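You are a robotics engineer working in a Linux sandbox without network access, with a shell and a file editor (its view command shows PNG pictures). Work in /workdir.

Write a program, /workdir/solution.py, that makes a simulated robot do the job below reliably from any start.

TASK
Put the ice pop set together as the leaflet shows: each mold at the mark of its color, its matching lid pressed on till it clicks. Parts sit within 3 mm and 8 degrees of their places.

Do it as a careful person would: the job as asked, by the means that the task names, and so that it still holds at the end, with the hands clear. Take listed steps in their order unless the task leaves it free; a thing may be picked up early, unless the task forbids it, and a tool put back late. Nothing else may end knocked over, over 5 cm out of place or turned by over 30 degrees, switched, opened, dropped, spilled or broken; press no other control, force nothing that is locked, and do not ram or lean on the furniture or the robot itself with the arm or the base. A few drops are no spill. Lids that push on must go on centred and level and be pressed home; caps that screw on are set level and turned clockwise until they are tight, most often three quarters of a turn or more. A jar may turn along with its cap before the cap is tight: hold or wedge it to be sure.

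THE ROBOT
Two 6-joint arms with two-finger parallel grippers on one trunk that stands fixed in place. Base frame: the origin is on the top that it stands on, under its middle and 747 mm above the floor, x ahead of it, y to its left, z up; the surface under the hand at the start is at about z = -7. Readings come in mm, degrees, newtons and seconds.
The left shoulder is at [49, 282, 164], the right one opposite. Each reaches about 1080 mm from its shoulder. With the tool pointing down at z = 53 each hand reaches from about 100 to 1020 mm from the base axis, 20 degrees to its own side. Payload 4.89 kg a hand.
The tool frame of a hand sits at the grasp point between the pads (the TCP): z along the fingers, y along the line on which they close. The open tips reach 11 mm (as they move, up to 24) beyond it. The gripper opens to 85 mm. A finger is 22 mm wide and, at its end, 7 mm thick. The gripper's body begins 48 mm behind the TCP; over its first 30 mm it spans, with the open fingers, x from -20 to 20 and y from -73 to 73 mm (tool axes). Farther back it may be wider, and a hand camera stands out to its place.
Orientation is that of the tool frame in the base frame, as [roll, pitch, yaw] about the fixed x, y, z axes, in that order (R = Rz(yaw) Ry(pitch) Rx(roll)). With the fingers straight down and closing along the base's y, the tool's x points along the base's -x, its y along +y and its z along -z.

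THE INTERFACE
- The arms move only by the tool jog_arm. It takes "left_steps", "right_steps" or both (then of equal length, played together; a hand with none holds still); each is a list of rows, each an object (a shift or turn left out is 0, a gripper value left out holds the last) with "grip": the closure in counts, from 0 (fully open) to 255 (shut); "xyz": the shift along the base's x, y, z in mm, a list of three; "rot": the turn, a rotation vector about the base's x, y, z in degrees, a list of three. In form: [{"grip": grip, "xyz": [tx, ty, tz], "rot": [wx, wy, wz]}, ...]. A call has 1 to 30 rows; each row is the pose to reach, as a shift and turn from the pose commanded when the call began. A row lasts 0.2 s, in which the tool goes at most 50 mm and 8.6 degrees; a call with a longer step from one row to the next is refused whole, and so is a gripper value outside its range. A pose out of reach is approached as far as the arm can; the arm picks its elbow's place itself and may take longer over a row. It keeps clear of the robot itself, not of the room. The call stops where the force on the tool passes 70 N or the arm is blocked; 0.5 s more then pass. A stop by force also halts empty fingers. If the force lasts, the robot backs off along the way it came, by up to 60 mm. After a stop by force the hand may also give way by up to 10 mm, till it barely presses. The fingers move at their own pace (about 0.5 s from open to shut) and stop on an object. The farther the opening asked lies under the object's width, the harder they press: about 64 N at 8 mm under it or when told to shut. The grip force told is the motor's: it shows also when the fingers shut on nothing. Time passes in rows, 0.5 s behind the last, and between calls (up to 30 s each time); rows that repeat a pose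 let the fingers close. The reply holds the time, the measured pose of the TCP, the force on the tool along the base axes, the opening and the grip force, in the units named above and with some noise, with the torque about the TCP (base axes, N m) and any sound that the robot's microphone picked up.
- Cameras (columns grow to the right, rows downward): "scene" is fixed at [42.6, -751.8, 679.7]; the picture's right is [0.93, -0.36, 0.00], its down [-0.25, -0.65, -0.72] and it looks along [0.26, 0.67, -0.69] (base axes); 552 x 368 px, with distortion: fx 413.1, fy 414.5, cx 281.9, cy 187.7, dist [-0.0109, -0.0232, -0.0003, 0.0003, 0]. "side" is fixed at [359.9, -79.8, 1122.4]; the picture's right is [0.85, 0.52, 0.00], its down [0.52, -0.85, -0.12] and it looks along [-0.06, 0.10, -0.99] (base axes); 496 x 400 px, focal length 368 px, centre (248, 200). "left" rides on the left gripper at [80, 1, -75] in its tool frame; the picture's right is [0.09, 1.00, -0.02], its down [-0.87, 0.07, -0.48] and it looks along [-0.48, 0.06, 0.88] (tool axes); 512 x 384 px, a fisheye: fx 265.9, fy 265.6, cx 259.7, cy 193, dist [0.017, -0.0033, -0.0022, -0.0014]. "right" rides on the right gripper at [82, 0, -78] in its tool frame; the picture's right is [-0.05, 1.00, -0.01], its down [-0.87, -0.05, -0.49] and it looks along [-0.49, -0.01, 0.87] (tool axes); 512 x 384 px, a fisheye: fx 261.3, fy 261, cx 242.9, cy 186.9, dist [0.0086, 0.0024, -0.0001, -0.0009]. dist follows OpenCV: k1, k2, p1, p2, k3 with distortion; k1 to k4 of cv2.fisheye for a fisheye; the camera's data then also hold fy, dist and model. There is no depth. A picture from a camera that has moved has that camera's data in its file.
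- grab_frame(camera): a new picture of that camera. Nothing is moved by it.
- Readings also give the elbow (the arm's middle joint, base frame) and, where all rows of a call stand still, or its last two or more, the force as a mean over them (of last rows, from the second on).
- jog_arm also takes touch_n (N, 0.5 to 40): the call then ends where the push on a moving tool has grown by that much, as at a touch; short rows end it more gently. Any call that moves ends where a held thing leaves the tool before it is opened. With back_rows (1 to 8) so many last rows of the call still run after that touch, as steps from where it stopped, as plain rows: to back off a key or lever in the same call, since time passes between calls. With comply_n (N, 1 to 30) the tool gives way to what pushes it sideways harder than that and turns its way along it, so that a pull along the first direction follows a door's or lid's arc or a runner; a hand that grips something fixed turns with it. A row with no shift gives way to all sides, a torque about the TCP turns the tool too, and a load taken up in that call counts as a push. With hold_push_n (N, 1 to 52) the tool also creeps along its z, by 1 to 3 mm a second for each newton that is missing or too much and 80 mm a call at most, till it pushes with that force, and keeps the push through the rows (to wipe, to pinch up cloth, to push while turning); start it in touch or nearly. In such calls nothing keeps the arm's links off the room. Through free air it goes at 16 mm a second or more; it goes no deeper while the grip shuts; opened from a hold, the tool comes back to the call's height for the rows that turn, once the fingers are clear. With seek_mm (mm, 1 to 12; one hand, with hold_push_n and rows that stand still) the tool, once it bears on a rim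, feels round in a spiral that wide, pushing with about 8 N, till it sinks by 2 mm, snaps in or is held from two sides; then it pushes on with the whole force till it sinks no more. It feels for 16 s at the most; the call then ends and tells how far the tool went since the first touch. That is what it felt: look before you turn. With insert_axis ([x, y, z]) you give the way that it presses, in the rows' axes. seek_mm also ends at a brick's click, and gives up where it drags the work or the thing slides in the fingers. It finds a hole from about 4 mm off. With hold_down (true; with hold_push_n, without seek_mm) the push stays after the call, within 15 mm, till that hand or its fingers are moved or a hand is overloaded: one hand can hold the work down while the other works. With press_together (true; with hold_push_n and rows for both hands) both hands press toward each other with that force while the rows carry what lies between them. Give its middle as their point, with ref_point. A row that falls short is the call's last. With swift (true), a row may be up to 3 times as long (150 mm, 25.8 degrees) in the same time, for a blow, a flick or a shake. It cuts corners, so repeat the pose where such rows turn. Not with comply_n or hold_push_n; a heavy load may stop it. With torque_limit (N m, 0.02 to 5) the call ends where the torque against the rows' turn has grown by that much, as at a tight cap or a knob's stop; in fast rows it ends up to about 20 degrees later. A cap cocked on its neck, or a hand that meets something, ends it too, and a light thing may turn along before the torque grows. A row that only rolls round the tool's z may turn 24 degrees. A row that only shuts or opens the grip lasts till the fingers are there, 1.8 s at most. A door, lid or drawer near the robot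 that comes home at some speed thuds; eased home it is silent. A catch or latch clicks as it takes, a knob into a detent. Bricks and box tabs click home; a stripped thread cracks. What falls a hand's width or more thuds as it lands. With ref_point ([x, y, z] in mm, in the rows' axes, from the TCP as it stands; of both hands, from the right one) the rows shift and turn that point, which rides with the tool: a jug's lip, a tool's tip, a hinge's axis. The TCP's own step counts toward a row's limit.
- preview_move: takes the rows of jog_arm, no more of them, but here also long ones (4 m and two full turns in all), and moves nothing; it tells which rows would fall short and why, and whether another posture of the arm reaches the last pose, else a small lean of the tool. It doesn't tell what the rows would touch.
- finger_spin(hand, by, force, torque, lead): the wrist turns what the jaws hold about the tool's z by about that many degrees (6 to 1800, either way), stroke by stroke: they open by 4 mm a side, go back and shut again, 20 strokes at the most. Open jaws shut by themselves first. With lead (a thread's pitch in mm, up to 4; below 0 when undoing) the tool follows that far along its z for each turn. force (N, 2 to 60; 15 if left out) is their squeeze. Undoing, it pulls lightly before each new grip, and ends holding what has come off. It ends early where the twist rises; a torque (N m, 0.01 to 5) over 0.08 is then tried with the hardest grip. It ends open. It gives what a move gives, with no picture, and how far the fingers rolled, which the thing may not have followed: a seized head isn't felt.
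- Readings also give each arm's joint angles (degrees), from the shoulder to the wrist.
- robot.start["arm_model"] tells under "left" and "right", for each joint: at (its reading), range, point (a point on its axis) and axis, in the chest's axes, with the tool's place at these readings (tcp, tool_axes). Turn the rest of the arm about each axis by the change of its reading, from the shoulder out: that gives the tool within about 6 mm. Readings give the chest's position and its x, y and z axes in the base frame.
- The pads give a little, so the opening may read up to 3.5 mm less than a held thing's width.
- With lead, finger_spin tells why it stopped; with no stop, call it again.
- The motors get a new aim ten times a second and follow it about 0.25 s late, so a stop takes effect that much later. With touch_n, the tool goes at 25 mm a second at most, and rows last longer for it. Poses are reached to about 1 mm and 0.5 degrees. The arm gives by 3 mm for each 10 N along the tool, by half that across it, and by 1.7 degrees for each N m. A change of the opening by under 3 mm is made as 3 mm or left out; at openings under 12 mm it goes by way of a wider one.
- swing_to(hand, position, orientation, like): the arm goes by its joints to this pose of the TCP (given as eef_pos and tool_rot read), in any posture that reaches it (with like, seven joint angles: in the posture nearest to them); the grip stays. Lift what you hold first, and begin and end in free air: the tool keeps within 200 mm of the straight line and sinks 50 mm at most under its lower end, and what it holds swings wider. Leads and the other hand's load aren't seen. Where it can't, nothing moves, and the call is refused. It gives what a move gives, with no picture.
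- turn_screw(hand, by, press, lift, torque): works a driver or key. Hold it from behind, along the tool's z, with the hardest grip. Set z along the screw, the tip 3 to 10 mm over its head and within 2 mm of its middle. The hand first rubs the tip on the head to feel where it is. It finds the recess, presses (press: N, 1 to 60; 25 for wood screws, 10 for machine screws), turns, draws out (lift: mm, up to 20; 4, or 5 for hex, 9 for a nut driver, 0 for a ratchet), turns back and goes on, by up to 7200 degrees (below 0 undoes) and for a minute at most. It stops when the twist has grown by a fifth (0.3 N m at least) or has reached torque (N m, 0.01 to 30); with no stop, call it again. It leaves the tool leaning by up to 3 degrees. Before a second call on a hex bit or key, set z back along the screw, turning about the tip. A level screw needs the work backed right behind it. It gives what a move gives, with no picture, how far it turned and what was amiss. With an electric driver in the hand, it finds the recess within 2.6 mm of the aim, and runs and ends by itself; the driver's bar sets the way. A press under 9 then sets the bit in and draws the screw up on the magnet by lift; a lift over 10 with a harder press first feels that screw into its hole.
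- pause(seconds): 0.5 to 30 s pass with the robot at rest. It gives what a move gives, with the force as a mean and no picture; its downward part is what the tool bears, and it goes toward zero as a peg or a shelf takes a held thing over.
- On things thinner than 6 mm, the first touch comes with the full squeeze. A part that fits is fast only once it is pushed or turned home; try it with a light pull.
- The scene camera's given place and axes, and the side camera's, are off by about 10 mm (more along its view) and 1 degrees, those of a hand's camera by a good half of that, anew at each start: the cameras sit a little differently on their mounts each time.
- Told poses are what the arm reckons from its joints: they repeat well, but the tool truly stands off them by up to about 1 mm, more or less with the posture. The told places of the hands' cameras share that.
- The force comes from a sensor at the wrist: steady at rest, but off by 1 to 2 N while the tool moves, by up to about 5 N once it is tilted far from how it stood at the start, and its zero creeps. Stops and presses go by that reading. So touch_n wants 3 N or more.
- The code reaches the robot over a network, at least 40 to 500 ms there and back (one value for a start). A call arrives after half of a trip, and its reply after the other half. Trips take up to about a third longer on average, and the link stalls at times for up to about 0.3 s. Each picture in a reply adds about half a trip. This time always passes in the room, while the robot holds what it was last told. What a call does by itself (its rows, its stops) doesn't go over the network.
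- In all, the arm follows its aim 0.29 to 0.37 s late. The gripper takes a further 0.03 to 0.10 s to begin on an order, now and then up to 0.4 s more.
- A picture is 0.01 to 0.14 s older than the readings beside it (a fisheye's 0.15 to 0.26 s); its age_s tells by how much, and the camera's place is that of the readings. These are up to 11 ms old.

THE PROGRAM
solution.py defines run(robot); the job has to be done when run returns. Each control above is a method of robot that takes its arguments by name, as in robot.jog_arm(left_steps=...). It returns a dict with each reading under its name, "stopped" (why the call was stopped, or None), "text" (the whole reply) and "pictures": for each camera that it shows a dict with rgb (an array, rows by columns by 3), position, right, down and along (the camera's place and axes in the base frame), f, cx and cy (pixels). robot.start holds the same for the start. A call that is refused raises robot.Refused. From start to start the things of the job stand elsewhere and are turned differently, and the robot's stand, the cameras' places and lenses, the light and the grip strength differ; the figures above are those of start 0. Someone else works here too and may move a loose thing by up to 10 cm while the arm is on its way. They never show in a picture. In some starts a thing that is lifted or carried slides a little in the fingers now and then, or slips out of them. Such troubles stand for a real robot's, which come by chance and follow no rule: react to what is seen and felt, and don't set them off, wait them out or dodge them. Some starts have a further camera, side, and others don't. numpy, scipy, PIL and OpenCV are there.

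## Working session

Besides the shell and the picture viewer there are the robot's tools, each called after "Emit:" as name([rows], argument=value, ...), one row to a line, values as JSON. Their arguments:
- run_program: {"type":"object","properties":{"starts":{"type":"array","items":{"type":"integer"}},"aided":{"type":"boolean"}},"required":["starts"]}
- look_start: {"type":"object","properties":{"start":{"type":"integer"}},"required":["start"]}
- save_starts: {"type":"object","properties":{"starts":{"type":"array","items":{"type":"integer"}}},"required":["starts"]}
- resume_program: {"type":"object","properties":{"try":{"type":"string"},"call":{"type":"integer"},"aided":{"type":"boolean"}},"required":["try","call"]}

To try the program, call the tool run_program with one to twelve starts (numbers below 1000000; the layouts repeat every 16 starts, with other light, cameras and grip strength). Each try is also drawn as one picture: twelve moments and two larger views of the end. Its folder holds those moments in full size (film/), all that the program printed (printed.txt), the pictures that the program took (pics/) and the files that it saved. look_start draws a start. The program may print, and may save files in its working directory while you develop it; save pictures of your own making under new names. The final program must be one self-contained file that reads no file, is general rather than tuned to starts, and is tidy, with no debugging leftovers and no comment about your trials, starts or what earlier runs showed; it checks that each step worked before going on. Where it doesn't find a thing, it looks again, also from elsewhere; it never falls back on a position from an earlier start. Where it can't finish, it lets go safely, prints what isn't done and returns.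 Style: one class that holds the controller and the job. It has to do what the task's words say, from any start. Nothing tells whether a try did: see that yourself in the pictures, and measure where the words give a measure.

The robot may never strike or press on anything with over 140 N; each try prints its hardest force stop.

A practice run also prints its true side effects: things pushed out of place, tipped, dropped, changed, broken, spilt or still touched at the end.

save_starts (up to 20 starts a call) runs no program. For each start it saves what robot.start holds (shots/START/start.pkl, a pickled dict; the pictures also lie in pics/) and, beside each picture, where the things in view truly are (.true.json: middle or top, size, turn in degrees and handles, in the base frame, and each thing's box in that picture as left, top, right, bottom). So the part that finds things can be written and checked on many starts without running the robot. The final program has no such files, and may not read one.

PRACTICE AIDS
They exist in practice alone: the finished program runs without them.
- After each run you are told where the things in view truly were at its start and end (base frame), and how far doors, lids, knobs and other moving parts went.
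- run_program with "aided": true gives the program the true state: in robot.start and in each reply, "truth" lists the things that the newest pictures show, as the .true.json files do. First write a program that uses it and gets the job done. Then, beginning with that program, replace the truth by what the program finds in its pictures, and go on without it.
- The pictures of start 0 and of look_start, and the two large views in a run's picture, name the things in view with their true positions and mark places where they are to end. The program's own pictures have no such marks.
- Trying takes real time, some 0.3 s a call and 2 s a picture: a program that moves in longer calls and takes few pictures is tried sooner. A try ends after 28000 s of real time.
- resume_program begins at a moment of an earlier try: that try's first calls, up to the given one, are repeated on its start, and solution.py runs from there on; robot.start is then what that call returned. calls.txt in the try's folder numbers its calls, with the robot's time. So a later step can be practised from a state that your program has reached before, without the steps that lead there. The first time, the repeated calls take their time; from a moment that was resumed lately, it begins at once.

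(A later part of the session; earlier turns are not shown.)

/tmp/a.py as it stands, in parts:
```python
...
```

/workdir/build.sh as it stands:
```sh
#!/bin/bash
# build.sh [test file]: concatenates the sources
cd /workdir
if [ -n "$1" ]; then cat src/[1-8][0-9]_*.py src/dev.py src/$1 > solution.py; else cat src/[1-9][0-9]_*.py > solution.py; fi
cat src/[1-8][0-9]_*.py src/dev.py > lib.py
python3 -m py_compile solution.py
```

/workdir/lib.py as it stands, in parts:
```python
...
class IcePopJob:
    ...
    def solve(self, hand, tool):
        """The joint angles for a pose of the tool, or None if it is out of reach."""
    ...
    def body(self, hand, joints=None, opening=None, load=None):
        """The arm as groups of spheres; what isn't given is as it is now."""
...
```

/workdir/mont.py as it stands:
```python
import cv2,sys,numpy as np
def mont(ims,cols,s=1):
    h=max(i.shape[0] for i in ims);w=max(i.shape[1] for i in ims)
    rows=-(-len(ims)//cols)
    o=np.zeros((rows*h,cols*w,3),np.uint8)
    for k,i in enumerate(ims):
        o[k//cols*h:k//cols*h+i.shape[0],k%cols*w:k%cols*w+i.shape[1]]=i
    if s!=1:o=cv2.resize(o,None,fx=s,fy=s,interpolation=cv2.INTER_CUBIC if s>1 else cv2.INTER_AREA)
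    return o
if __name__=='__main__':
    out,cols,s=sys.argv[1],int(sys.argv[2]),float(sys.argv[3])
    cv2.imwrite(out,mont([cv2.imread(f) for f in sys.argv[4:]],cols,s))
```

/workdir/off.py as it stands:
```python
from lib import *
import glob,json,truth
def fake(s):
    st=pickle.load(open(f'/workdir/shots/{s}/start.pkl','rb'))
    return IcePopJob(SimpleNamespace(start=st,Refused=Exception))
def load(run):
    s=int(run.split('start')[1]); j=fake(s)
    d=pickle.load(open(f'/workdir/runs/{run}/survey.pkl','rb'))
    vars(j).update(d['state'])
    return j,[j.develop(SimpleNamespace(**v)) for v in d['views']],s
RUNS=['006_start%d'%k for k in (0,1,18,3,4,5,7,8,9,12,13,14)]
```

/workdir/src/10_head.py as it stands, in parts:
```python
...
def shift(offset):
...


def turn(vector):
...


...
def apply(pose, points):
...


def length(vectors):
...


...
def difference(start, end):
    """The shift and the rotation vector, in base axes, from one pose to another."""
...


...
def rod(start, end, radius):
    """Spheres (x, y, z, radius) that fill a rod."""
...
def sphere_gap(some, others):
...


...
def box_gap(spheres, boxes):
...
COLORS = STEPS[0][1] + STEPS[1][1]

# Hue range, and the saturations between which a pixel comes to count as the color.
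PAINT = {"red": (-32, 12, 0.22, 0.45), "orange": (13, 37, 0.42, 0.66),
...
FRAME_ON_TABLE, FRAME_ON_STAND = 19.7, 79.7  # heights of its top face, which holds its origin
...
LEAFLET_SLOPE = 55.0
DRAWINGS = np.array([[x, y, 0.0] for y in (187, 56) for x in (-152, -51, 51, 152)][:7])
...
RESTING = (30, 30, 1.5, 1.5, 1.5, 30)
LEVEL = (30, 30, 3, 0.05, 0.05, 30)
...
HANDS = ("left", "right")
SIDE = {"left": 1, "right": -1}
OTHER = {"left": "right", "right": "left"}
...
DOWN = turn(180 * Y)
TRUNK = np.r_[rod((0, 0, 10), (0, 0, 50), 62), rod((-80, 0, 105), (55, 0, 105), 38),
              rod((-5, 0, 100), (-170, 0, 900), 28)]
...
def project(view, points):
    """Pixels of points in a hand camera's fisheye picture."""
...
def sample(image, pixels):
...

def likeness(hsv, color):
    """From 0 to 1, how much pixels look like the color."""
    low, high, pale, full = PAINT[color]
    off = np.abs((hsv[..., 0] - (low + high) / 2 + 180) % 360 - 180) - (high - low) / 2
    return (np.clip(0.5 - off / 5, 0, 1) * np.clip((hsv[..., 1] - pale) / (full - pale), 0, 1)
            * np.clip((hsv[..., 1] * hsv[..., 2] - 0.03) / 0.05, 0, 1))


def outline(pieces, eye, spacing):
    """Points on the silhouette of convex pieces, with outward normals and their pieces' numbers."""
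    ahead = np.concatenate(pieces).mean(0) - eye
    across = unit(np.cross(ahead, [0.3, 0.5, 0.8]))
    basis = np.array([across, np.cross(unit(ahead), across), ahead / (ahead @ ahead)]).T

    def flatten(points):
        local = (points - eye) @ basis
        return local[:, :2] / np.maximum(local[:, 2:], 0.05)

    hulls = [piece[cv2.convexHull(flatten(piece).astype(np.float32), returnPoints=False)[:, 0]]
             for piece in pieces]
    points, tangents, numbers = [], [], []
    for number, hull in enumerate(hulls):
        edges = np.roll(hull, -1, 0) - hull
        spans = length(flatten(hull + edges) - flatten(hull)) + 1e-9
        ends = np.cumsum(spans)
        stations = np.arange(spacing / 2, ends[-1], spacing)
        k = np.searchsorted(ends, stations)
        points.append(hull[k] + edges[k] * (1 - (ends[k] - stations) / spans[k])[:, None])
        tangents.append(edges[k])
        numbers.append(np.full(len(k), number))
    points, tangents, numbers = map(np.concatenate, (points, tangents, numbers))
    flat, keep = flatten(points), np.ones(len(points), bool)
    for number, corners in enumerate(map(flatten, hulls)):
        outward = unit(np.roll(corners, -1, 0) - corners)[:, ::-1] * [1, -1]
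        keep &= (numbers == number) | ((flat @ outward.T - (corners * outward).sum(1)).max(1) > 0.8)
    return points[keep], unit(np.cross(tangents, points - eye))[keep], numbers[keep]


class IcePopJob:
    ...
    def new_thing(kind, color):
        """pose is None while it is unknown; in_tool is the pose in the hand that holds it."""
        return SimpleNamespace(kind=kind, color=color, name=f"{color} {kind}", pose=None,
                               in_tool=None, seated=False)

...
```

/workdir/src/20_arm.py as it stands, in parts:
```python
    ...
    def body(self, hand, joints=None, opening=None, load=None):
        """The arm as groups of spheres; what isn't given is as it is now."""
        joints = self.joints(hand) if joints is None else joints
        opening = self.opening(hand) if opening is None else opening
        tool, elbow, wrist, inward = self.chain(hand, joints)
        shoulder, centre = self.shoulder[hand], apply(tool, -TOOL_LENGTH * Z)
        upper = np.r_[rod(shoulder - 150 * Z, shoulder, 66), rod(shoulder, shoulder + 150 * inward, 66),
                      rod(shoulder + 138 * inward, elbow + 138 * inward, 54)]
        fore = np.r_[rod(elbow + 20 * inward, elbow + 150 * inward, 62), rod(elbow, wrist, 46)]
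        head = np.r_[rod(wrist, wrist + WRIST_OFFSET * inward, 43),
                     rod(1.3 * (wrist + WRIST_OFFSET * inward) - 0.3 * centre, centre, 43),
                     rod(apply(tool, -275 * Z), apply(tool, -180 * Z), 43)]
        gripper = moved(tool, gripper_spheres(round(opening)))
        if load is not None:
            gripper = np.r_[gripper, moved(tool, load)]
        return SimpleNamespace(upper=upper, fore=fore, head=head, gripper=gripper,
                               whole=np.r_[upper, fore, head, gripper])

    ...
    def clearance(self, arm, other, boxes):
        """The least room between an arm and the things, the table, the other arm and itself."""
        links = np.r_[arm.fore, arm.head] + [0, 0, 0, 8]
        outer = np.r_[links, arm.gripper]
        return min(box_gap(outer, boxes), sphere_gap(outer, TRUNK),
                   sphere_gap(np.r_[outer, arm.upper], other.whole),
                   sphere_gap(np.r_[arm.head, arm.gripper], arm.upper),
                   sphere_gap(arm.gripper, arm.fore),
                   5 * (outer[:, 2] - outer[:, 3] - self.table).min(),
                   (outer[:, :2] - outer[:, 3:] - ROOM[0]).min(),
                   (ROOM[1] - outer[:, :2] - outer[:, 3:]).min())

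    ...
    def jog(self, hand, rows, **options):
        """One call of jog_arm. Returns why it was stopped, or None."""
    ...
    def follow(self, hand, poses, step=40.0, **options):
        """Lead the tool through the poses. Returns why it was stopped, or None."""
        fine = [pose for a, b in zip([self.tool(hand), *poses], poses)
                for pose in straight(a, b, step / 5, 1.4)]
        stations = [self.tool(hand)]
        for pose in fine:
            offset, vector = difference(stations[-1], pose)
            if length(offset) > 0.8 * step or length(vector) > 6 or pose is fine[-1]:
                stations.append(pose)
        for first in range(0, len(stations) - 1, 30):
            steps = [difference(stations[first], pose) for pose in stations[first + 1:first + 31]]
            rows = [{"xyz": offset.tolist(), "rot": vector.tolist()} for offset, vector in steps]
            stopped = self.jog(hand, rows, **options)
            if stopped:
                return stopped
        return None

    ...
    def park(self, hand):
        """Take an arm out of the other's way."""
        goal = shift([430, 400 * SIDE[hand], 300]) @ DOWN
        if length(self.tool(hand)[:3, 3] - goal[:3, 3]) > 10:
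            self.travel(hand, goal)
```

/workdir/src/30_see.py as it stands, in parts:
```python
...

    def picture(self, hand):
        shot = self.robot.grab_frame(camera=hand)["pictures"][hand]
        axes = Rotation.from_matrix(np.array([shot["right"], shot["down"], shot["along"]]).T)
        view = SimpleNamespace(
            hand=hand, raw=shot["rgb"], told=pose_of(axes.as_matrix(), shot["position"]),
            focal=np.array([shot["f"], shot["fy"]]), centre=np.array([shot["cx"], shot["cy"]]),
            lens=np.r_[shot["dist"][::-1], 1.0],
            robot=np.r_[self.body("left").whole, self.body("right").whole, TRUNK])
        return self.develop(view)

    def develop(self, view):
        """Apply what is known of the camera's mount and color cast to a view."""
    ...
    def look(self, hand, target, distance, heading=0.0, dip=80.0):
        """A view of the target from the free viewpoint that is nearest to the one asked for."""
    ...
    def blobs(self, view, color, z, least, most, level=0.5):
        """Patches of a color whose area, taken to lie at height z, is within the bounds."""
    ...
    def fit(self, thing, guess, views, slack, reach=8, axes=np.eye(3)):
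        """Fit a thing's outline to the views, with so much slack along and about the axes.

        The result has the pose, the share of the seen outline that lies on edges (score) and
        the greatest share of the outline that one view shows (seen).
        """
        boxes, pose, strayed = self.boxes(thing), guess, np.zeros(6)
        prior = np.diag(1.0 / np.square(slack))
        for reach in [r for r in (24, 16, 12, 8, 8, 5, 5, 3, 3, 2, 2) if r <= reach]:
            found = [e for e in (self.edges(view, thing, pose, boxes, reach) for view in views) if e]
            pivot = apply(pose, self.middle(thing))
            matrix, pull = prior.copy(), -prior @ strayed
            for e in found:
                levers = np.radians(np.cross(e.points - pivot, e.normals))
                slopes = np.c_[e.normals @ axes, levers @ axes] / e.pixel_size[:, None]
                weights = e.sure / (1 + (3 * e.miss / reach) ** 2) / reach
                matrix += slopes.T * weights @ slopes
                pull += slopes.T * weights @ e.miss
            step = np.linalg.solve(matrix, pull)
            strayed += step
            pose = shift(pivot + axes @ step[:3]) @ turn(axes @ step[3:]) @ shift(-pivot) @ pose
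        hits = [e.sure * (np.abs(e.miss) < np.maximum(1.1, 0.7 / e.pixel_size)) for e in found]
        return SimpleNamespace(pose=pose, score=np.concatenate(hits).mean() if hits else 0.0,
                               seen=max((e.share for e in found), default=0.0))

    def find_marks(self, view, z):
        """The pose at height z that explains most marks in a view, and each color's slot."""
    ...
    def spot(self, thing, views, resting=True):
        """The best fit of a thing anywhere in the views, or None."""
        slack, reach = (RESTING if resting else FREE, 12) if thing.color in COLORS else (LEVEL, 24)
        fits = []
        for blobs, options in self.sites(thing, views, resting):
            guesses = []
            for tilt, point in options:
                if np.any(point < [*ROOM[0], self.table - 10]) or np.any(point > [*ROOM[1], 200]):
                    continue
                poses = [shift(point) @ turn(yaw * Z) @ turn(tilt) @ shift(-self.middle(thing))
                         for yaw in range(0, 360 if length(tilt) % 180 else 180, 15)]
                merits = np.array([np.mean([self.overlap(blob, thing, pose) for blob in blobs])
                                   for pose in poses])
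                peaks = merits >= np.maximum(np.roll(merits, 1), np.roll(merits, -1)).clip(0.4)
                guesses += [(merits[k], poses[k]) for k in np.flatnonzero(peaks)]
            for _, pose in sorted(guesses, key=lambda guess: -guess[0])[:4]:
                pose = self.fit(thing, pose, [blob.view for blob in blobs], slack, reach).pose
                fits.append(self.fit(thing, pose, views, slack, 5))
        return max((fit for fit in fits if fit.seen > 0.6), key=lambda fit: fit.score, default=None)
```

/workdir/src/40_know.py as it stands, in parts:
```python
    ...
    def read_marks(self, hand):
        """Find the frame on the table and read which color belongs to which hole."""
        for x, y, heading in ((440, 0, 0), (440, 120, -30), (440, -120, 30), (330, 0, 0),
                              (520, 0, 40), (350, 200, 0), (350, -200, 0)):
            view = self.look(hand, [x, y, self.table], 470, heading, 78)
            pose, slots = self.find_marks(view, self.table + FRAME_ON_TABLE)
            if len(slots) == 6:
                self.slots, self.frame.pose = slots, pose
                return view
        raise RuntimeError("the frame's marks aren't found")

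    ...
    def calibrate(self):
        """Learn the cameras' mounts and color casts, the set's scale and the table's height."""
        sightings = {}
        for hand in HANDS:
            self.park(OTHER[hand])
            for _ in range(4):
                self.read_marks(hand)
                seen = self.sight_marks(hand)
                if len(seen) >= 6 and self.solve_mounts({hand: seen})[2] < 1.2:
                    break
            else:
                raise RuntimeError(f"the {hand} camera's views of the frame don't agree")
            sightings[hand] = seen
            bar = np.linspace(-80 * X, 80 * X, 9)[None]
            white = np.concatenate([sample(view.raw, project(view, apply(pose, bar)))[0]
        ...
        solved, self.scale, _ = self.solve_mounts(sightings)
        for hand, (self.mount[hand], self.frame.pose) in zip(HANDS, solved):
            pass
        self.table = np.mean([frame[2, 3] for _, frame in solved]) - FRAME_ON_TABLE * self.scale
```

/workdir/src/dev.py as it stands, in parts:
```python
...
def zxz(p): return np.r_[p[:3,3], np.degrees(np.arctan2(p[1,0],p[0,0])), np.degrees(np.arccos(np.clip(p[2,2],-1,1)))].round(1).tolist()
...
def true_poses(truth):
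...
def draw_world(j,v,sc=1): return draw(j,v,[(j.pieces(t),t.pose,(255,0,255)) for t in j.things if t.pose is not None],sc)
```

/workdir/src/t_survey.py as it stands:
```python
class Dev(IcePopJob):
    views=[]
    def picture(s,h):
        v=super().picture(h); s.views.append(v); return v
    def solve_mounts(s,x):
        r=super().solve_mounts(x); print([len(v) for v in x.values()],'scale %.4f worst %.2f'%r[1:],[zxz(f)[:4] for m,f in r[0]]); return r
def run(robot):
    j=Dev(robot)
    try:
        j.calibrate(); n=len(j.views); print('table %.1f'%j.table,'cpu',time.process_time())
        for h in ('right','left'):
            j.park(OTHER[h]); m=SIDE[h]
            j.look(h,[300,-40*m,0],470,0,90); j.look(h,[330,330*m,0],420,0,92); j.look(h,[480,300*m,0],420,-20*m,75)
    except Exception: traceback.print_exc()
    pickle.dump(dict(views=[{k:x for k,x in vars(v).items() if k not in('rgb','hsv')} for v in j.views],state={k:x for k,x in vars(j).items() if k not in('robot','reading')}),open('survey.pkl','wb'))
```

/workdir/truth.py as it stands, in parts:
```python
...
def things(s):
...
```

View /workdir/v/a.png

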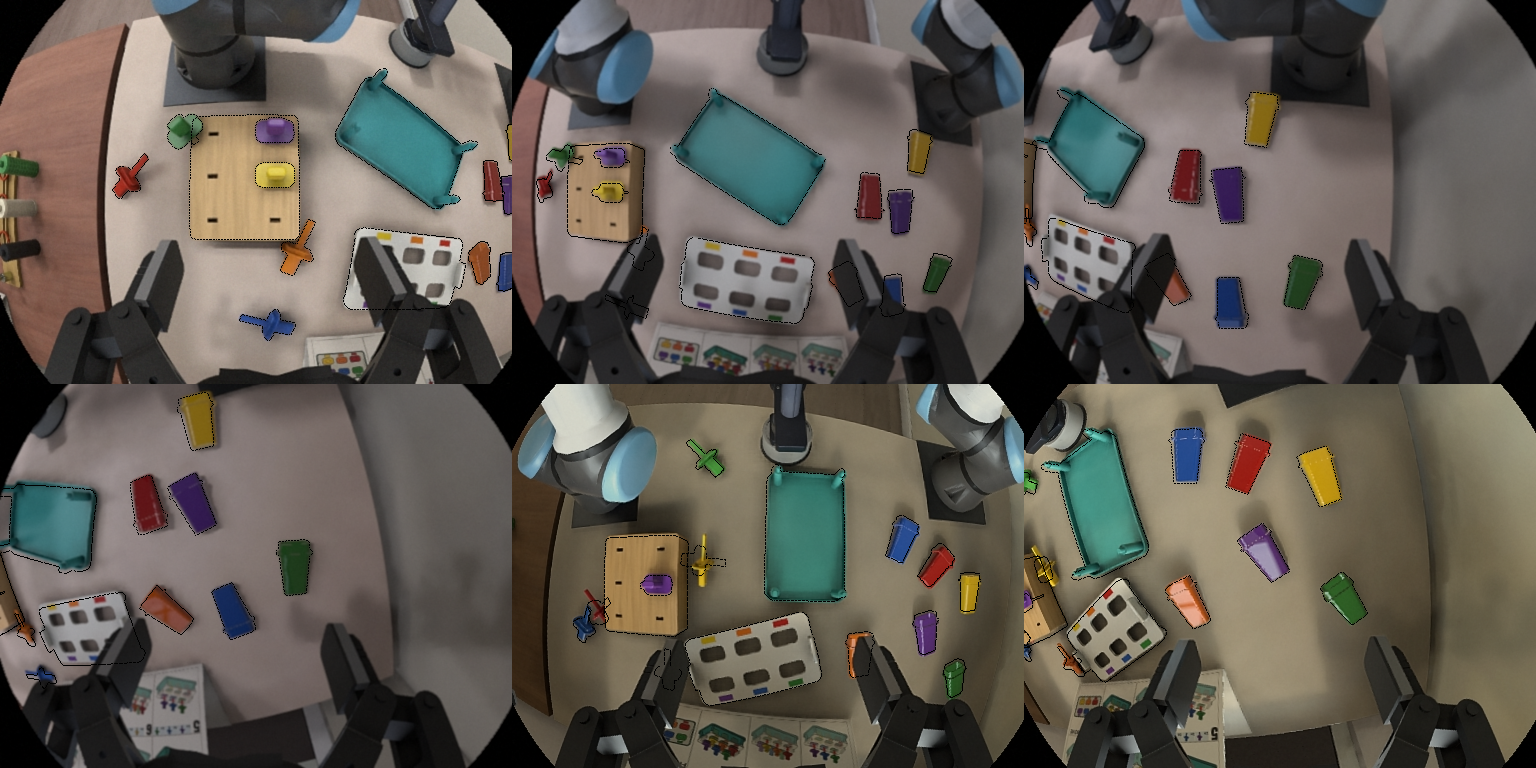

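```bash
cd /workdir && python3 - <<'E'
s=open('src/10_head.py').read()
i=s.index('# Hue range, and the sat'); k=s.index('SLOTS = ')
s=s[:i]+'''HUES = {"red": (-32, 11), "orange": (12, 37), "yellow": (39, 72), "green": (85, 150),
        "teal": (155, 200), "blue": (204, 246), "purple": (250, 312), "wood": (24, 50)}

'''+s[k:]
i=s.index('def likeness('); k=s.index('def outline(')
s=s[:i]+'''def likeness(hsv, color):
    """From 0 to 1, how much pixels look like the color. Near wood's hue, plastic must be richer."""
    hue, saturation, value = np.moveaxis(hsv, -1, 0)
    low, high = HUES[color]
    off = np.abs((hue - (low + high) / 2 + 180) % 360 - 180) - (high - low) / 2
    pale = 0.19 + (0 if color == "wood" else 0.25 * np.exp(-((hue - 35) / 10) ** 2))
    return (np.clip(0.5 - off / 5, 0, 1) * np.clip((saturation - pale) / 0.2, 0, 1)
            * np.clip((saturation * value - 0.03) / 0.05, 0, 1))


'''+s[k:]
open('src/10_head.py','w').write(s)
s=open('src/30_see.py').read()
s=s.replace('''    def picture(self, hand):
''','''    def picture(self, hand):
        self.reading = self.robot.pause(seconds=0.5)
''')
s+='''    def find_leaflet(self, views):
        """The leaflet's pose, from the teal stands that are drawn on it, or None."""
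        maps = [cv2.GaussianBlur(likeness(view.hsv, "teal"), (0, 0), 7).clip(0, 0.35) for view in views]
        slope = turn(LEAFLET_SLOPE * X)
        best = np.array([620.0, 0.0, -90.0, 1.0])
        for spans, counts in (([160, 400, 32, 0], [21, 51, 9, 1]), ([16, 16, 8, 0.1], [9, 9, 9, 5])):
            xs, ys, yaws, sizes = (np.linspace(middle - span, middle + span, count)
                                   for middle, span, count in zip(best, spans, counts))
            feet = np.array(list(product(xs, ys, [self.table])))
            ranked = []
            for yaw, size in product(yaws, sizes):
                points = feet[:, None] + apply(turn(yaw * Z) @ slope, DRAWINGS * size)
                teal = np.array([sample(image, project(view, points)) for view, image in zip(views, maps)])
                merits = (teal.mean(0) + teal.max(0)).mean(1)
                ranked.append((merits.max(), [*feet[merits.argmax(), :2], yaw, size]))
            merit, best = max(ranked)
        print(merit, np.round(best,2))
        return shift([*best[:2], self.table]) @ turn(best[2] * Z) @ slope if merit > 0.2 else None

'''
open('src/30_see.py','w').write(s)
E
./build.sh t_survey.py; python3 a.py; cat > b.py <<'E'
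from off import *
from mont import mont
ims=[]
for r in RUNS:
    j,vs,s=load(r); T=true_poses(truth.things(s))
    t0=time.process_time()
    j.leaflet.pose=j.find_leaflet(vs[:3]+vs[8:9])
    t=[t for t in truth.things(s) if 'leaflet' in t['name']][0]
    q=[q for k,q in T if k=='leaflet'][0]
    print('   ',s,apply(q,[0,-t['size'][1]/2,0]).round(),t['yaw'],round(t['size'][0]/416,2),round(j.scale,2),time.process_time()-t0)
    ims.append(draw_world(j,vs[2]))
cv2.imwrite('v/a.png',mont(ims[:6],3))
E
python3 b.py
```

```text
BAD (18, 0, 'lid', 'yellow') [0.8, 1.0, 4.59, 93.73, 207.38, -154.69, 43.68]
BAD (18, 0, 'lid', 'red') [0.79, 1.0, 5.56, 94.21, 306.64, -422.67, 40.53]
BAD (18, 1, 'lid', 'yellow') [0.81, 1.0, 10.83, 93.76, 200.61, -154.39, 39.94]
BAD (4, 0, 'mold', 'yellow') [0.83, 1.0, 13.51, 88.43, 376.53, 473.85, 14.44]
BAD (4, 0, 'mold', 'red') [0.84, 0.74, 40.24, 110.66, 504.56, 197.93, -3.8]
BAD (12, 1, 'lid', 'blue') [0.94, 1.0, 14.69, 88.06, 600.34, -190.79, 36.25]
MISS 13 0 green lid [0.55, 1.0, 11.07, 72.09, 222.39, -449.06, 6.55]
MISS 13 1 purple mold [0.63, 1.0, 2.9, 0.97, 377.49, 267.05, 5.17]
MISS 13 1 red mold [0.61, 1.0, 2.89, 1.16, 256.25, 189.42, 5.37]
14 6.797149888000007
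stand good [ 0  0  0  0  0  1  0  0  7 12] bad [0 0 0 0 0 0 0 0 0 0]
block good [ 0  0  0  0  0  0  0  2  7 11] bad [0 0 0 0 0 0 0 0 0 0]
mold good [ 0  0  0  0  0  0  2  7 24 69] bad [0 0 4 7 2 3 0 0 2 0]
lid good [ 0  0  0  0  0  0  2  3 20 73] bad [0 0 7 4 5 2 0 1 2 1]
0.31025878 [572.    28.   -76.     0.95]
    0 [580.  43. 124.] -78.0 1.0 1.01 0.03984268000000002
0.28562218 [600. -60. -90.   1.]
    1 [609. -71. 129.] -91.0 1.02 0.97 0.03875089999999992
0.30399537 [556. -88. -96.   1.]
    18 [569. -83. 131.] -97.0 1.03 1.01 0.03865189999999996
0.3023465 [ 600.    -16.   -102.      0.95]
    3 [611. -22. 121.] -101.0 0.94 0.93 0.03866179999999997
0.2504332 [564.    4.  -98.    0.9]
    4 [575.  10. 122.] -100.0 0.96 0.98 0.03893358000000002
0.32673758 [600.  40. -90.   1.]
    5 [605.  48. 141.] -92.0 1.08 1.04 0.03903127999999989
0.2339379 [576.   -36.   -88.     0.95]
    7 [593. -32. 120.] -92.0 0.99 1.0 0.03828144
0.3896329 [584.   -36.   -88.     1.05]
    8 [602. -23. 131.] -92.0 1.06 0.94 0.03889552000000007
0.35330185 [532.  -8. -98.   1.]
    9 [540.  -9. 136.] -103.0 1.07 1.07 0.03891776999999985
0.29956952 [612.   176.   -90.     0.95]
    12 [628. 173. 118.] -90.0 0.96 0.98 0.03884847999999996
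0.28480938 [596. -40. -90.   1.]
    13 [604. -48. 129.] -94.0 1.01 1.03 0.0386683000000001
0.1621468 [ 572.  -212.  -116.     0.9]
    14 [598. -89. 141.] -95.0 1.08 1.0 0.03827842999999986
```

```bash
cd /workdir && python3 - <<'E'
s=open('src/10_head.py').read()
s=s.replace('''        """pose is None while it is unknown; in_tool is the pose in the hand that holds it."""
        return SimpleNamespace(kind=kind, color=color, name=f"{color} {kind}", pose=None,
                               in_tool=None, seated=False)''','''        """pose is None while unknown, merit is the evidence for it, in_tool the pose in a hand."""
        return SimpleNamespace(kind=kind, color=color, name=f"{color} {kind}", pose=None,
                               merit=0.0, in_tool=None, seated=False)''')
open('src/10_head.py','w').write(s)

s=open('src/20_arm.py').read()
s=s.replace('''        upper = np.r_[rod(shoulder - 150 * Z, shoulder, 66), rod(shoulder, shoulder + 150 * inward, 66),
                      rod(shoulder + 138 * inward, elbow + 138 * inward, 54)]''','''        foot = rod(shoulder - 150 * Z, shoulder, 66)
        upper = np.r_[rod(shoulder + 60 * inward, shoulder + 150 * inward, 66),
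                      rod(shoulder + 138 * inward, elbow + 138 * inward, 54)]''')
s=s.replace('''        return SimpleNamespace(upper=upper, fore=fore, head=head, gripper=gripper,
                               whole=np.r_[upper, fore, head, gripper])''','''        return SimpleNamespace(foot=foot, upper=upper, fore=fore, head=head, gripper=gripper,
                               whole=np.r_[foot, upper, fore, head, gripper])''')
s=s.replace('''        return min(box_gap(outer, boxes), sphere_gap(outer, TRUNK),
                   sphere_gap(np.r_[outer, arm.upper], other.whole),
                   sphere_gap(np.r_[arm.head, arm.gripper], arm.upper),''','''        moving = np.r_[outer, arm.upper]
        return min(box_gap(moving, boxes), sphere_gap(outer, TRUNK), sphere_gap(moving, other.whole),
                   sphere_gap(np.r_[arm.head, arm.gripper], np.r_[arm.foot, arm.upper]),''')
s=s.replace("goal = shift([430, 400 * SIDE[hand], 300]) @ DOWN","goal = shift([500, self.shoulder[hand][1] + 60 * SIDE[hand], 340]) @ DOWN")
s=s.replace("stopped = self.jog(hand, rows, **options)","stopped = self.jog(hand, rows, **options)")
s=s.replace('''        for first in range(0, len(stations) - 1, 30):
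            steps = [difference(stations[first], pose) for pose in stations[first + 1:first + 31]]
            rows = [{"xyz": offset.tolist(), "rot": vector.tolist()} for offset, vector in steps]
            stopped = self.jog(hand, rows, **options)''','''        for first in range(0, len(stations) - 1, 29):
            steps = [difference(stations[first], pose) for pose in stations[first + 1:first + 30]]
            rows = [{"xyz": offset.tolist(), "rot": vector.tolist()} for offset, vector in steps]
            stopped = self.jog(hand, rows + rows[-1:], **options)''')
open('src/20_arm.py','w').write(s)

s=open('src/30_see.py').read()
s=s.replace('''        return SimpleNamespace(pose=pose, score=np.concatenate(hits).mean() if hits else 0.0,
''','''        return SimpleNamespace(pose=pose, score=np.concatenate(hits).mean() if hits else 0.0,
                               merit=sum((hit - 0.5) @ (1 / e.pixel_size) for hit, e in zip(hits, found)),
''')
s=s.replace('''        The result has the pose, the share of the seen outline that lies on edges (score) and
        the greatest share of the outline that one view shows (seen).''','''        The result has the pose, the share of the seen outline that lies on edges (score), how much
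        more of it does than doesn't (merit) and the greatest share that one view shows (seen).''')
s=s.replace("return max((fit for fit in fits if fit.seen > 0.6), key=lambda fit: fit.score, default=None)",
"return max((fit for fit in fits if fit.seen > 0.6 and fit.score > 0.62),\n                   key=lambda fit: fit.merit, default=None)")
s=s.replace('''            guesses = []
            for tilt, point in options:''','''            if any(fit.score > 0.8 and length(apply(fit.pose, self.middle(thing)) - point) < 15
                   for fit in fits for _, point in options):
                continue
            guesses = []
            for tilt, point in options:''')
s=s.replace('''        maps = [cv2.GaussianBlur(likeness(view.hsv, "teal"), (0, 0), 7).clip(0, 0.35) for view in views]
''','''        maps = []
        for view in views:
            teal = likeness(view.hsv, "teal")
            for stand in self.blobs(view, "teal", self.table, 15000, np.inf, 0.2):
                teal[stand.mask] = 0
            maps.append(cv2.GaussianBlur(teal, (0, 0), 7).clip(0, 0.35))
''')
open('src/30_see.py','w').write(s)

s=open('src/40_know.py').read()
s=s.replace('''            pose, slots = self.find_marks(view, self.table + FRAME_ON_TABLE)
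            if len(slots) == 6:
                self.slots, self.frame.pose = slots, pose
                return view
''','''            smooth = cv2.blur(view.raw, (5, 5)).reshape(-1, 3)
            white = smooth[smooth.min(1) >= np.percentile(smooth.min(1), 99)].mean(0)
            self.gains[hand] = white.mean() / white
            pose, slots = self.find_marks(self.develop(view), self.table + FRAME_ON_TABLE)
            if len(slots) == 6:
                self.slots = slots
            if pose is not None and len(self.slots["red"]) == 1:
                self.frame.pose = pose
                return
''')
s=s.replace('''        for hand, (self.mount[hand], self.frame.pose) in zip(HANDS, solved):
            pass
''','''        self.mount = {hand: mount for hand, (mount, _) in zip(HANDS, solved)}
        self.frame.pose = solved[-1][1]
''')
s=s.rstrip()+'''

    def notice(self, views):
        """Bring the poses of the loose things up to date. Tells whether one has gone missing."""
        missing = False
        for thing in (self.block, self.stand, *self.parts.values()):
            if thing.seated or thing.in_tool is not None:
                continue
            known, fits = thing.pose is not None, []
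            if known:
                fit = self.fit(thing, thing.pose, views, RESTING if thing.color in COLORS else LEVEL, 5)
                if fit.seen > 0.7 and fit.score > 0.7:
                    thing.pose, thing.merit = fit.pose, max(fit.merit, thing.merit)
                elif fit.seen > 0.5 and fit.score < 0.35:
                    thing.pose, thing.merit = None, 0.0
            if thing.merit < 50:
                fit = self.spot(thing, views)
                if fit and fit.merit > thing.merit:
                    thing.pose, thing.merit = fit.pose, fit.merit
            missing |= known and thing.pose is None
        return missing

    def survey(self):
        """Look over the whole table."""
        for hand in HANDS[::-1]:
            self.park(OTHER[hand])
            side, views = SIDE[hand], []
            for x, y, distance, heading, dip in ((280, 0, 470, 0, 90), (330, 330, 420, 0, 92),
                                                 (500, 300, 420, -20, 75)):
                views.append(self.look(hand, [x, side * y, self.table], distance, side * heading, dip))
                if len(views) == 1 and self.block.pose is None:
                    self.notice(views)
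            self.notice(views)

'''
open('src/40_know.py','w').write(s)
open('src/t_survey.py','w').write('''class Dev(IcePopJob):
    views=[]
    def picture(s,h):
        v=super().picture(h); s.views.append(v); return v
    def solve_mounts(s,x):
        r=super().solve_mounts(x)
        if len(x)>1: print([len(v) for v in x.values()],'scale %.4f worst %.2f'%r[1:],[zxz(f)[:4] for m,f in r[0]])
        return r
def run(robot):
    j=Dev(robot)
    try:
        j.calibrate()
        j.leaflet.pose=j.find_leaflet([j.look('right',[660,y,110],500,0,45) for y in(-80,80)])
        j.survey()
        print('missing',[t.name for t in j.things if t.pose is None],'cpu',time.process_time())
    except Exception: traceback.print_exc()
    pickle.dump(dict(views=[{k:x for k,x in vars(v).items() if k not in('rgb','hsv')} for v in j.views],state={k:x for k,x in vars(j).items() if k not in('robot','reading')}),open('survey.pkl','wb'))
''')
E
./build.sh t_survey.py; for s in 0 1 18 3 4 5 6 7 8 9 10 11 12 13 14 15; do python3 -c "
from off import *
j=fake($s); print($s,j.shoulder['left'],j.shoulder['right'])"; done
```

```text
0 [ 60.1 420.1 163.9] [  60.1 -419.9  163.9]
1 [ 60.1 420.  163.9] [  60.1 -420.   163.9]
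18 [ 59.9 420.  163.8] [  59.9 -420.   163.8]
3 [ 60. 420. 164.] [  60. -420.  164.]
4 [ 60. 420. 164.] [  60. -420.  164.]
5 [ 59.9 419.9 163.8] [  59.9 -420.1  163.8]
6 [ 59.9 420.  163.9] [  59.9 -420.   163.9]
7 [ 60.  419.9 164.1] [  60.  -420.1  164.1]
8 [ 59.9 420.2 163.9] [  59.9 -419.8  163.9]
9 [ 60.  419.9 164.1] [  60.  -420.1  164.1]
10 [ 60.  420.  163.9] [  60.  -420.   163.9]
11 [ 60.  420.  163.9] [  60.  -420.   163.9]
12 [ 60.1 419.8 164.3] [  60.1 -420.2  164.3]
13 [ 59.9 420.  164. ] [  59.9 -420.   164. ]
14 [ 59.9 419.9 163.9] [  59.9 -420.1  163.9]
15 [ 60.1 420.1 164.2] [  60.1 -419.9  164.2]
```

Emit:
run_program(starts=[7,14,13,9], aided=true)

```text
start 7: the program ran to its end; ended at 56 s after 29 calls; force stops 0; side effects: none; picture: runs/007_start7/film.png
truly, at the start (base frame, mm): ice pop stand middle [231.0, -71.0, 24.0], turned -3.0 degrees; mold frame middle [438.0, -52.0, 9.0], turned 88.0 degrees; ice pop mold middle [430.0, 232.0, 4.0], turned -82.0 degrees; ice pop mold middle [479.0, 125.0, 4.0], turned -120.0 degrees; ice pop mold middle [272.0, 392.0, 4.0], turned -110.0 degrees; ice pop mold middle [254.0, 150.0, 4.0], turned 55.0 degrees; ice pop mold middle [180.0, 271.0, 4.0], turned 82.0 degrees; ice pop mold middle [397.0, 375.0, 4.0], turned -118.0 degrees; stick lid middle [306.0, -392.0, 44.0], turned -90.0 degrees; stick lid middle [512.0, -243.0, 8.0], turned 147.0 degrees; stick lid middle [248.0, -382.0, 44.0], turned 80.0 degrees; stick lid middle [262.0, -301.0, 44.0], turned 74.0 degrees; stick lid middle [495.0, -367.0, 8.0], turned -120.0 degrees; stick lid middle [355.0, -227.0, 8.0], turned -102.0 degrees; ice pop set leaflet middle [687.0, -35.0, 120.0], turned -92.0 degrees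; drying block middle [313.0, -351.0, 17.0], turned -100.0 degrees
truly, at the end (base frame, mm): ice pop stand middle [231.0, -71.0, 24.0], turned -3.0 degrees; mold frame middle [438.0, -52.0, 9.0], turned 88.0 degrees; ice pop mold middle [430.0, 232.0, 4.0], turned -82.0 degrees; ice pop mold middle [479.0, 125.0, 4.0], turned -120.0 degrees; ice pop mold middle [272.0, 392.0, 4.0], turned -110.0 degrees; ice pop mold middle [254.0, 150.0, 4.0], turned 55.0 degrees; ice pop mold middle [180.0, 271.0, 4.0], turned 82.0 degrees; ice pop mold middle [397.0, 375.0, 4.0], turned -118.0 degrees; stick lid middle [306.0, -392.0, 44.0], turned -90.0 degrees; stick lid middle [512.0, -243.0, 8.0], turned 147.0 degrees; stick lid middle [248.0, -382.0, 44.0], turned 80.0 degrees; stick lid middle [262.0, -301.0, 44.0], turned 74.0 degrees; stick lid middle [495.0, -367.0, 8.0], turned -120.0 degrees; stick lid middle [355.0, -227.0, 8.0], turned -102.0 degrees; drying block middle [313.0, -351.0, 17.0], turned -100.0 degrees
Traceback (most recent call last):
  File "solution.py", line 888, in run
    j.calibrate()
    ~~~~~~~~~~~^^
  File "solution.py", line 799, in calibrate
    self.park(OTHER[hand])
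    ~~~~~~~~~^^^^^^^^^^^^^
  File "solution.py", line 500, in park
    self.travel(hand, goal)
    ~~~~~~~~~~~^^^^^^^^^^^^
  File "solution.py", line 483, in travel
    self.arrive(hand, self.route(hand, goal))
    ~~~~~~~~~~~^^^^^^^^^^^^^^^^^^^^^^^^^^^^^^
  File "solution.py", line 480, in arrive
    raise RuntimeError(f"the {hand} hand fell short: {stopped or 'no room for the arm'}")
RuntimeError: the left hand fell short: stopped in row 20 (left hand): the arm was blocked (forearm on something outside); the commanded pose is now the measured one

start 14: the program ran to its end; ended at 45 s after 29 calls; force stops 0; side effects: none; picture: runs/007_start14/film.png
truly, at the start (base frame, mm): ice pop stand middle [194.0, -8.0, 34.0], turned 53.0 degrees; mold frame middle [468.0, -64.0, 18.0], turned -89.0 degrees; ice pop mold middle [450.0, 253.0, 13.0], turned -72.0 degrees; ice pop mold middle [244.0, 375.0, 13.0], turned -86.0 degrees; ice pop mold middle [448.0, 121.0, 13.0], turned 94.0 degrees; ice pop mold middle [585.0, 326.0, 13.0], turned -73.0 degrees; ice pop mold middle [329.0, 196.0, 13.0], turned 67.0 degrees; ice pop mold middle [210.0, 266.0, 13.0], turned -107.0 degrees; stick lid middle [336.0, -543.0, 17.0], turned 22.0 degrees; stick lid middle [561.0, -389.0, 17.0], turned -168.0 degrees; stick lid middle [328.0, -273.0, 55.0], turned 82.0 degrees; stick lid middle [244.0, -390.0, 55.0], turned -147.0 degrees; stick lid middle [444.0, -483.0, 17.0], turned -28.0 degrees; stick lid middle [267.0, -264.0, 55.0], turned 82.0 degrees; ice pop set leaflet middle [701.0, -98.0, 141.0], turned -95.0 degrees; drying block middle [322.0, -316.0, 27.0], turned -98.0 degrees
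truly, at the end (base frame, mm): ice pop stand middle [194.0, -8.0, 34.0], turned 53.0 degrees; mold frame middle [468.0, -64.0, 18.0], turned -89.0 degrees; ice pop mold middle [450.0, 253.0, 13.0], turned -72.0 degrees; ice pop mold middle [244.0, 375.0, 13.0], turned -86.0 degrees; ice pop mold middle [448.0, 121.0, 13.0], turned 94.0 degrees; ice pop mold middle [585.0, 326.0, 13.0], turned -73.0 degrees; ice pop mold middle [329.0, 196.0, 13.0], turned 67.0 degrees; ice pop mold middle [210.0, 266.0, 13.0], turned -107.0 degrees; stick lid middle [336.0, -543.0, 17.0], turned 22.0 degrees; stick lid middle [561.0, -389.0, 17.0], turned -168.0 degrees; stick lid middle [328.0, -273.0, 55.0], turned 82.0 degrees; stick lid middle [244.0, -390.0, 55.0], turned -147.0 degrees; stick lid middle [444.0, -483.0, 17.0], turned -28.0 degrees; stick lid middle [267.0, -264.0, 55.0], turned 82.0 degrees; drying block middle [322.0, -316.0, 27.0], turned -98.0 degrees
Traceback (most recent call last):
  File "solution.py", line 888, in run
    j.calibrate()
    ~~~~~~~~~~~^^
  File "solution.py", line 799, in calibrate
    self.park(OTHER[hand])
    ~~~~~~~~~^^^^^^^^^^^^^
  File "solution.py", line 500, in park
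    self.travel(hand, goal)
    ~~~~~~~~~~~^^^^^^^^^^^^
  File "solution.py", line 483, in travel
    self.arrive(hand, self.route(hand, goal))
    ~~~~~~~~~~~^^^^^^^^^^^^^^^^^^^^^^^^^^^^^^
  File "solution.py", line 480, in arrive
    raise RuntimeError(f"the {hand} hand fell short: {stopped or 'no room for the arm'}")
RuntimeError: the left hand fell short: stopped in row 20 (left hand): the arm was blocked (forearm on something outside); the commanded pose is now the measured one

start 13: the program ran to its end; ended at 50 s after 29 calls; force stops 0; side effects: none; picture: runs/007_start13/film.png
truly, at the start (base frame, mm): ice pop stand middle [233.0, -58.0, 33.0], turned -121.0 degrees; mold frame middle [478.0, -61.0, 17.0], turned -99.0 degrees; ice pop mold middle [303.0, 186.0, 12.0], turned 87.0 degrees; ice pop mold middle [489.0, 147.0, 12.0], turned -62.0 degrees; ice pop mold middle [204.0, 311.0, 12.0], turned -98.0 degrees; ice pop mold middle [487.0, 384.0, 12.0], turned -104.0 degrees; ice pop mold middle [524.0, 260.0, 12.0], turned 94.0 degrees; ice pop mold middle [335.0, 262.0, 12.0], turned -84.0 degrees; stick lid middle [290.0, -565.0, 16.0], turned 38.0 degrees; stick lid middle [416.0, -275.0, 16.0], turned 67.0 degrees; stick lid middle [303.0, -314.0, 56.0], turned 89.0 degrees; stick lid middle [233.0, -447.0, 56.0], turned -49.0 degrees; stick lid middle [550.0, -329.0, 16.0], turned 156.0 degrees; stick lid middle [238.0, -313.0, 56.0], turned 89.0 degrees; ice pop set leaflet middle [700.0, -55.0, 129.0], turned -94.0 degrees; drying block middle [302.0, -359.0, 26.0], turned -91.0 degrees
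truly, at the end (base frame, mm): ice pop stand middle [233.0, -58.0, 33.0], turned -121.0 degrees; mold frame middle [478.0, -61.0, 17.0], turned -99.0 degrees; ice pop mold middle [303.0, 186.0, 12.0], turned 87.0 degrees; ice pop mold middle [489.0, 147.0, 12.0], turned -62.0 degrees; ice pop mold middle [204.0, 311.0, 12.0], turned -98.0 degrees; ice pop mold middle [487.0, 384.0, 12.0], turned -104.0 degrees; ice pop mold middle [524.0, 260.0, 12.0], turned 94.0 degrees; ice pop mold middle [335.0, 262.0, 12.0], turned -84.0 degrees; stick lid middle [290.0, -565.0, 16.0], turned 38.0 degrees; stick lid middle [416.0, -275.0, 16.0], turned 67.0 degrees; stick lid middle [303.0, -314.0, 56.0], turned 89.0 degrees; stick lid middle [233.0, -447.0, 56.0], turned -49.0 degrees; stick lid middle [550.0, -329.0, 16.0], turned 156.0 degrees; stick lid middle [238.0, -313.0, 56.0], turned 89.0 degrees; drying block middle [302.0, -359.0, 26.0], turned -91.0 degrees
Traceback (most recent call last):
  File "solution.py", line 888, in run
    j.calibrate()
    ~~~~~~~~~~~^^
  File "solution.py", line 799, in calibrate
    self.park(OTHER[hand])
    ~~~~~~~~~^^^^^^^^^^^^^
  File "solution.py", line 500, in park
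    self.travel(hand, goal)
    ~~~~~~~~~~~^^^^^^^^^^^^
  File "solution.py", line 483, in travel
    self.arrive(hand, self.route(hand, goal))
    ~~~~~~~~~~~^^^^^^^^^^^^^^^^^^^^^^^^^^^^^^
  File "solution.py", line 480, in arrive
    raise RuntimeError(f"the {hand} hand fell short: {stopped or 'no room for the arm'}")
RuntimeError: the left hand fell short: stopped in row 20 (left hand): the arm was blocked (forearm on something outside); the commanded pose is now the measured one

start 9: the program ran to its end; ended at 8 s after 5 calls; force stops 0; side effects: pop lid red is still touched; picture: runs/007_start9/film.png
truly, at the start (base frame, mm): ice pop stand middle [218.0, 31.0, 34.0], turned 77.0 degrees; mold frame middle [415.0, -19.0, 17.0], turned 75.0 degrees; ice pop mold middle [424.0, 352.0, 12.0], turned -87.0 degrees; ice pop mold middle [203.0, 288.0, 12.0], turned -140.0 degrees; ice pop mold middle [226.0, 512.0, 12.0], turned -87.0 degrees; ice pop mold middle [424.0, 459.0, 12.0], turned -111.0 degrees; ice pop mold middle [484.0, 182.0, 12.0], turned -83.0 degrees; ice pop mold middle [216.0, 394.0, 12.0], turned -85.0 degrees; stick lid middle [172.0, -283.0, 57.0], turned -103.0 degrees; stick lid middle [378.0, -190.0, 16.0], turned 57.0 degrees; stick lid middle [68.0, -226.0, 16.0], turned 10.0 degrees; stick lid middle [258.0, -205.0, 57.0], turned 84.0 degrees; stick lid middle [411.0, -374.0, 16.0], turned 154.0 degrees; stick lid middle [237.0, -298.0, 57.0], turned 77.0 degrees; ice pop set leaflet middle [639.0, -32.0, 136.0], turned -103.0 degrees; drying block middle [247.0, -252.0, 27.0], turned -103.0 degrees
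truly, at the end (base frame, mm): ice pop stand middle [218.0, 31.0, 34.0], turned 77.0 degrees; mold frame middle [415.0, -19.0, 17.0], turned 75.0 degrees; ice pop mold middle [424.0, 352.0, 12.0], turned -87.0 degrees; ice pop mold middle [203.0, 288.0, 12.0], turned -140.0 degrees; ice pop mold middle [226.0, 512.0, 12.0], turned -87.0 degrees; ice pop mold middle [424.0, 459.0, 12.0], turned -111.0 degrees; ice pop mold middle [484.0, 182.0, 12.0], turned -83.0 degrees; ice pop mold middle [216.0, 394.0, 12.0], turned -85.0 degrees; stick lid middle [191.0, -295.0, 58.0], turned -98.0 degrees; stick lid middle [379.0, -190.0, 16.0], turned 58.0 degrees; stick lid middle [68.0, -226.0, 16.0], turned 10.0 degrees; stick lid middle [268.0, -211.0, 57.0], turned 89.0 degrees; stick lid middle [411.0, -374.0, 16.0], turned 154.0 degrees; stick lid middle [254.0, -305.0, 57.0], turned 82.0 degrees; ice pop set leaflet middle [639.0, -32.0, 136.0], turned -103.0 degrees; drying block middle [262.0, -258.0, 27.0], turned -98.0 degrees
Traceback (most recent call last):
  File "solution.py", line 888, in run
    j.calibrate()
    ~~~~~~~~~~~^^
  File "solution.py", line 802, in calibrate
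    seen = self.sight_marks(hand)
  File "solution.py", line 760, in sight_marks
    view = self.look(hand, self.frame.pose[:3, 3], distance, heading, dip)
  File "solution.py", line 532, in look
    self.travel(hand, tool)
    ~~~~~~~~~~~^^^^^^^^^^^^
  File "solution.py", line 483, in travel
    self.arrive(hand, self.route(hand, goal))
    ~~~~~~~~~~~^^^^^^^^^^^^^^^^^^^^^^^^^^^^^^
  File "solution.py", line 480, in arrive
    raise RuntimeError(f"the {hand} hand fell short: {stopped or 'no room for the arm'}")
RuntimeError: the left hand fell short: stopped in row 2 (right hand): the arm was blocked; the commanded pose is now the measured one
```

```bash
cd /workdir && tail -3 runs/007_start7/calls.txt | cut -c1-600; ls runs/007_start7/film; python3 mont.py v/a.png 2 1 $(ls runs/007_start7/film/* | tail -1) $(ls runs/007_start14/film/* | tail -1) shots/7/pics/*scene.png shots/7/pics/*side.png
```

```text
27 49.3 s pause
28 49.8 s grab_frame
29 55.9 s jog_arm
00_0s.png
01_6s.png
02_14s.png
03_19s.png
04_24s.png
05_30s.png
06_30s.png
07_37s.png
08_42s.png
09_48s.png
10_56s.png
11_56s.png
```

View /workdir/runs/007_start7/film.png

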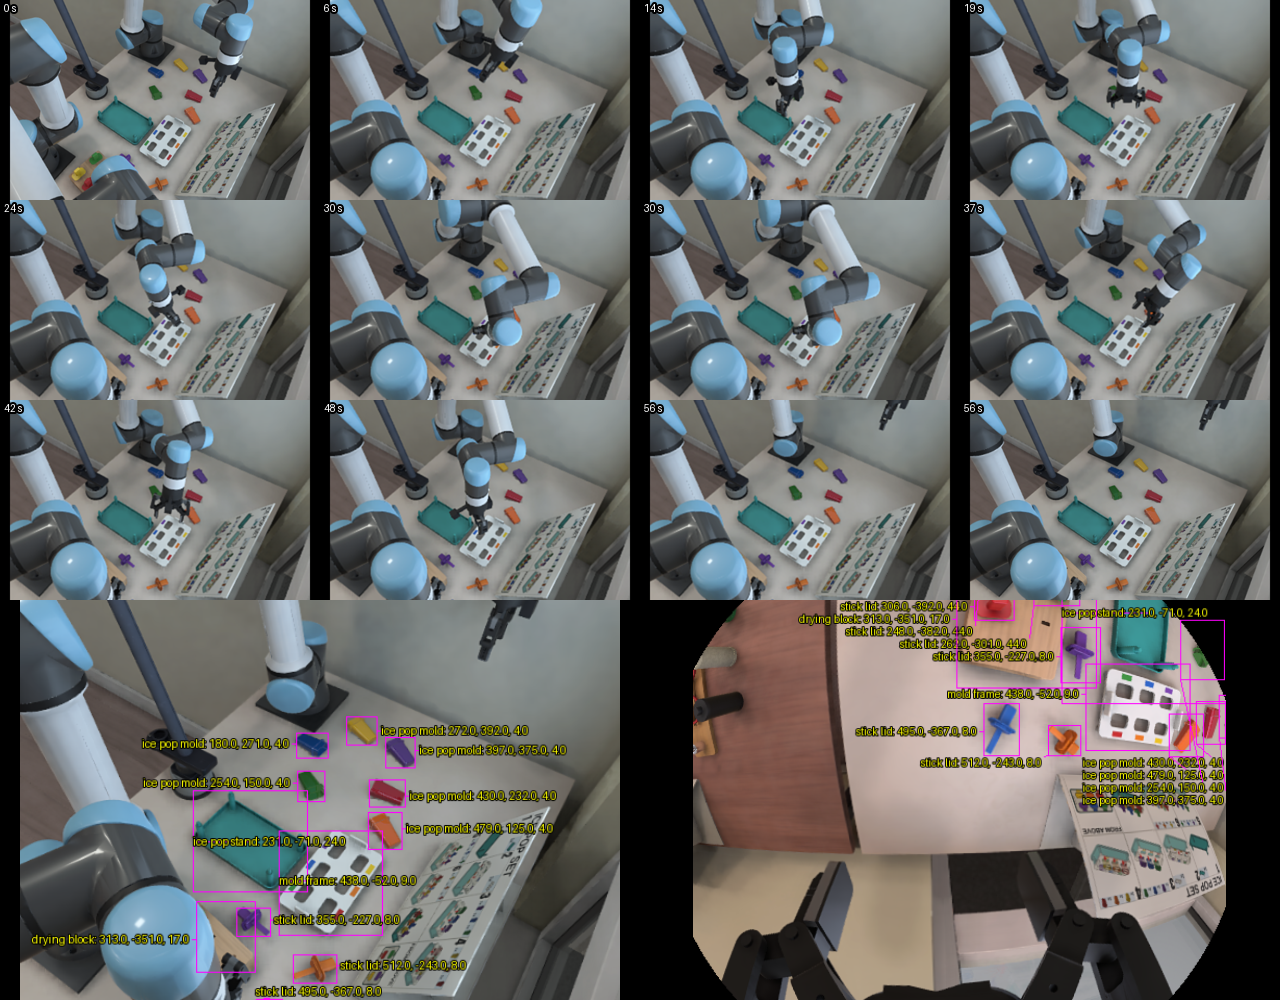

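```bash
cd /workdir && cat > b.py <<'E'
from off import *
from mont import mont
ims=[]
for r in RUNS:
    j,vs,s=load(r)
    v=vs[-2] if s not in(7,14) else vs[0]
    xs,ys=np.meshgrid(np.arange(-100,700,2.),np.arange(750,400,-2.))
    im=sample(v.raw,project(v,np.stack([xs,ys,0*xs+j.table],-1)))[...,::-1].copy()
    for y in(550,600,650,700):
        for x in range(0,400,40): cv2.line(im,(x,(750-y)//2),(x+4,(750-y)//2),(0,0,255) if y==600 else (255,0,0))
    cv2.putText(im,str(s),(5,15),0,.5,(0,255,255))
    ims.append(im)
cv2.imwrite('v/a.png',mont(ims,3))
j=fake(7)
for g in([500,480,340],[430,400,300]):
    b=j.body('left',j.solve('left',shift(g)@DOWN))
    for k in('upper','fore','head','gripper'):
        x=getattr(b,k); print(k,x[(x[:,1]+x[:,3]).argmax()])
E
python3 b.py
```

```text
upper [ 85.68 365.67 164.1   66.  ]
fore [352.27 558.31 582.    46.  ]
head [352.27 558.31 582.    43.  ]
gripper [505.   546.5  380.01  11.  ]
upper [ 78.66 362.88 164.1   66.  ]
fore [293.28 496.25 542.    46.  ]
head [293.28 496.25 542.    43.  ]
gripper [435.   466.5  340.01  11.  ]
```

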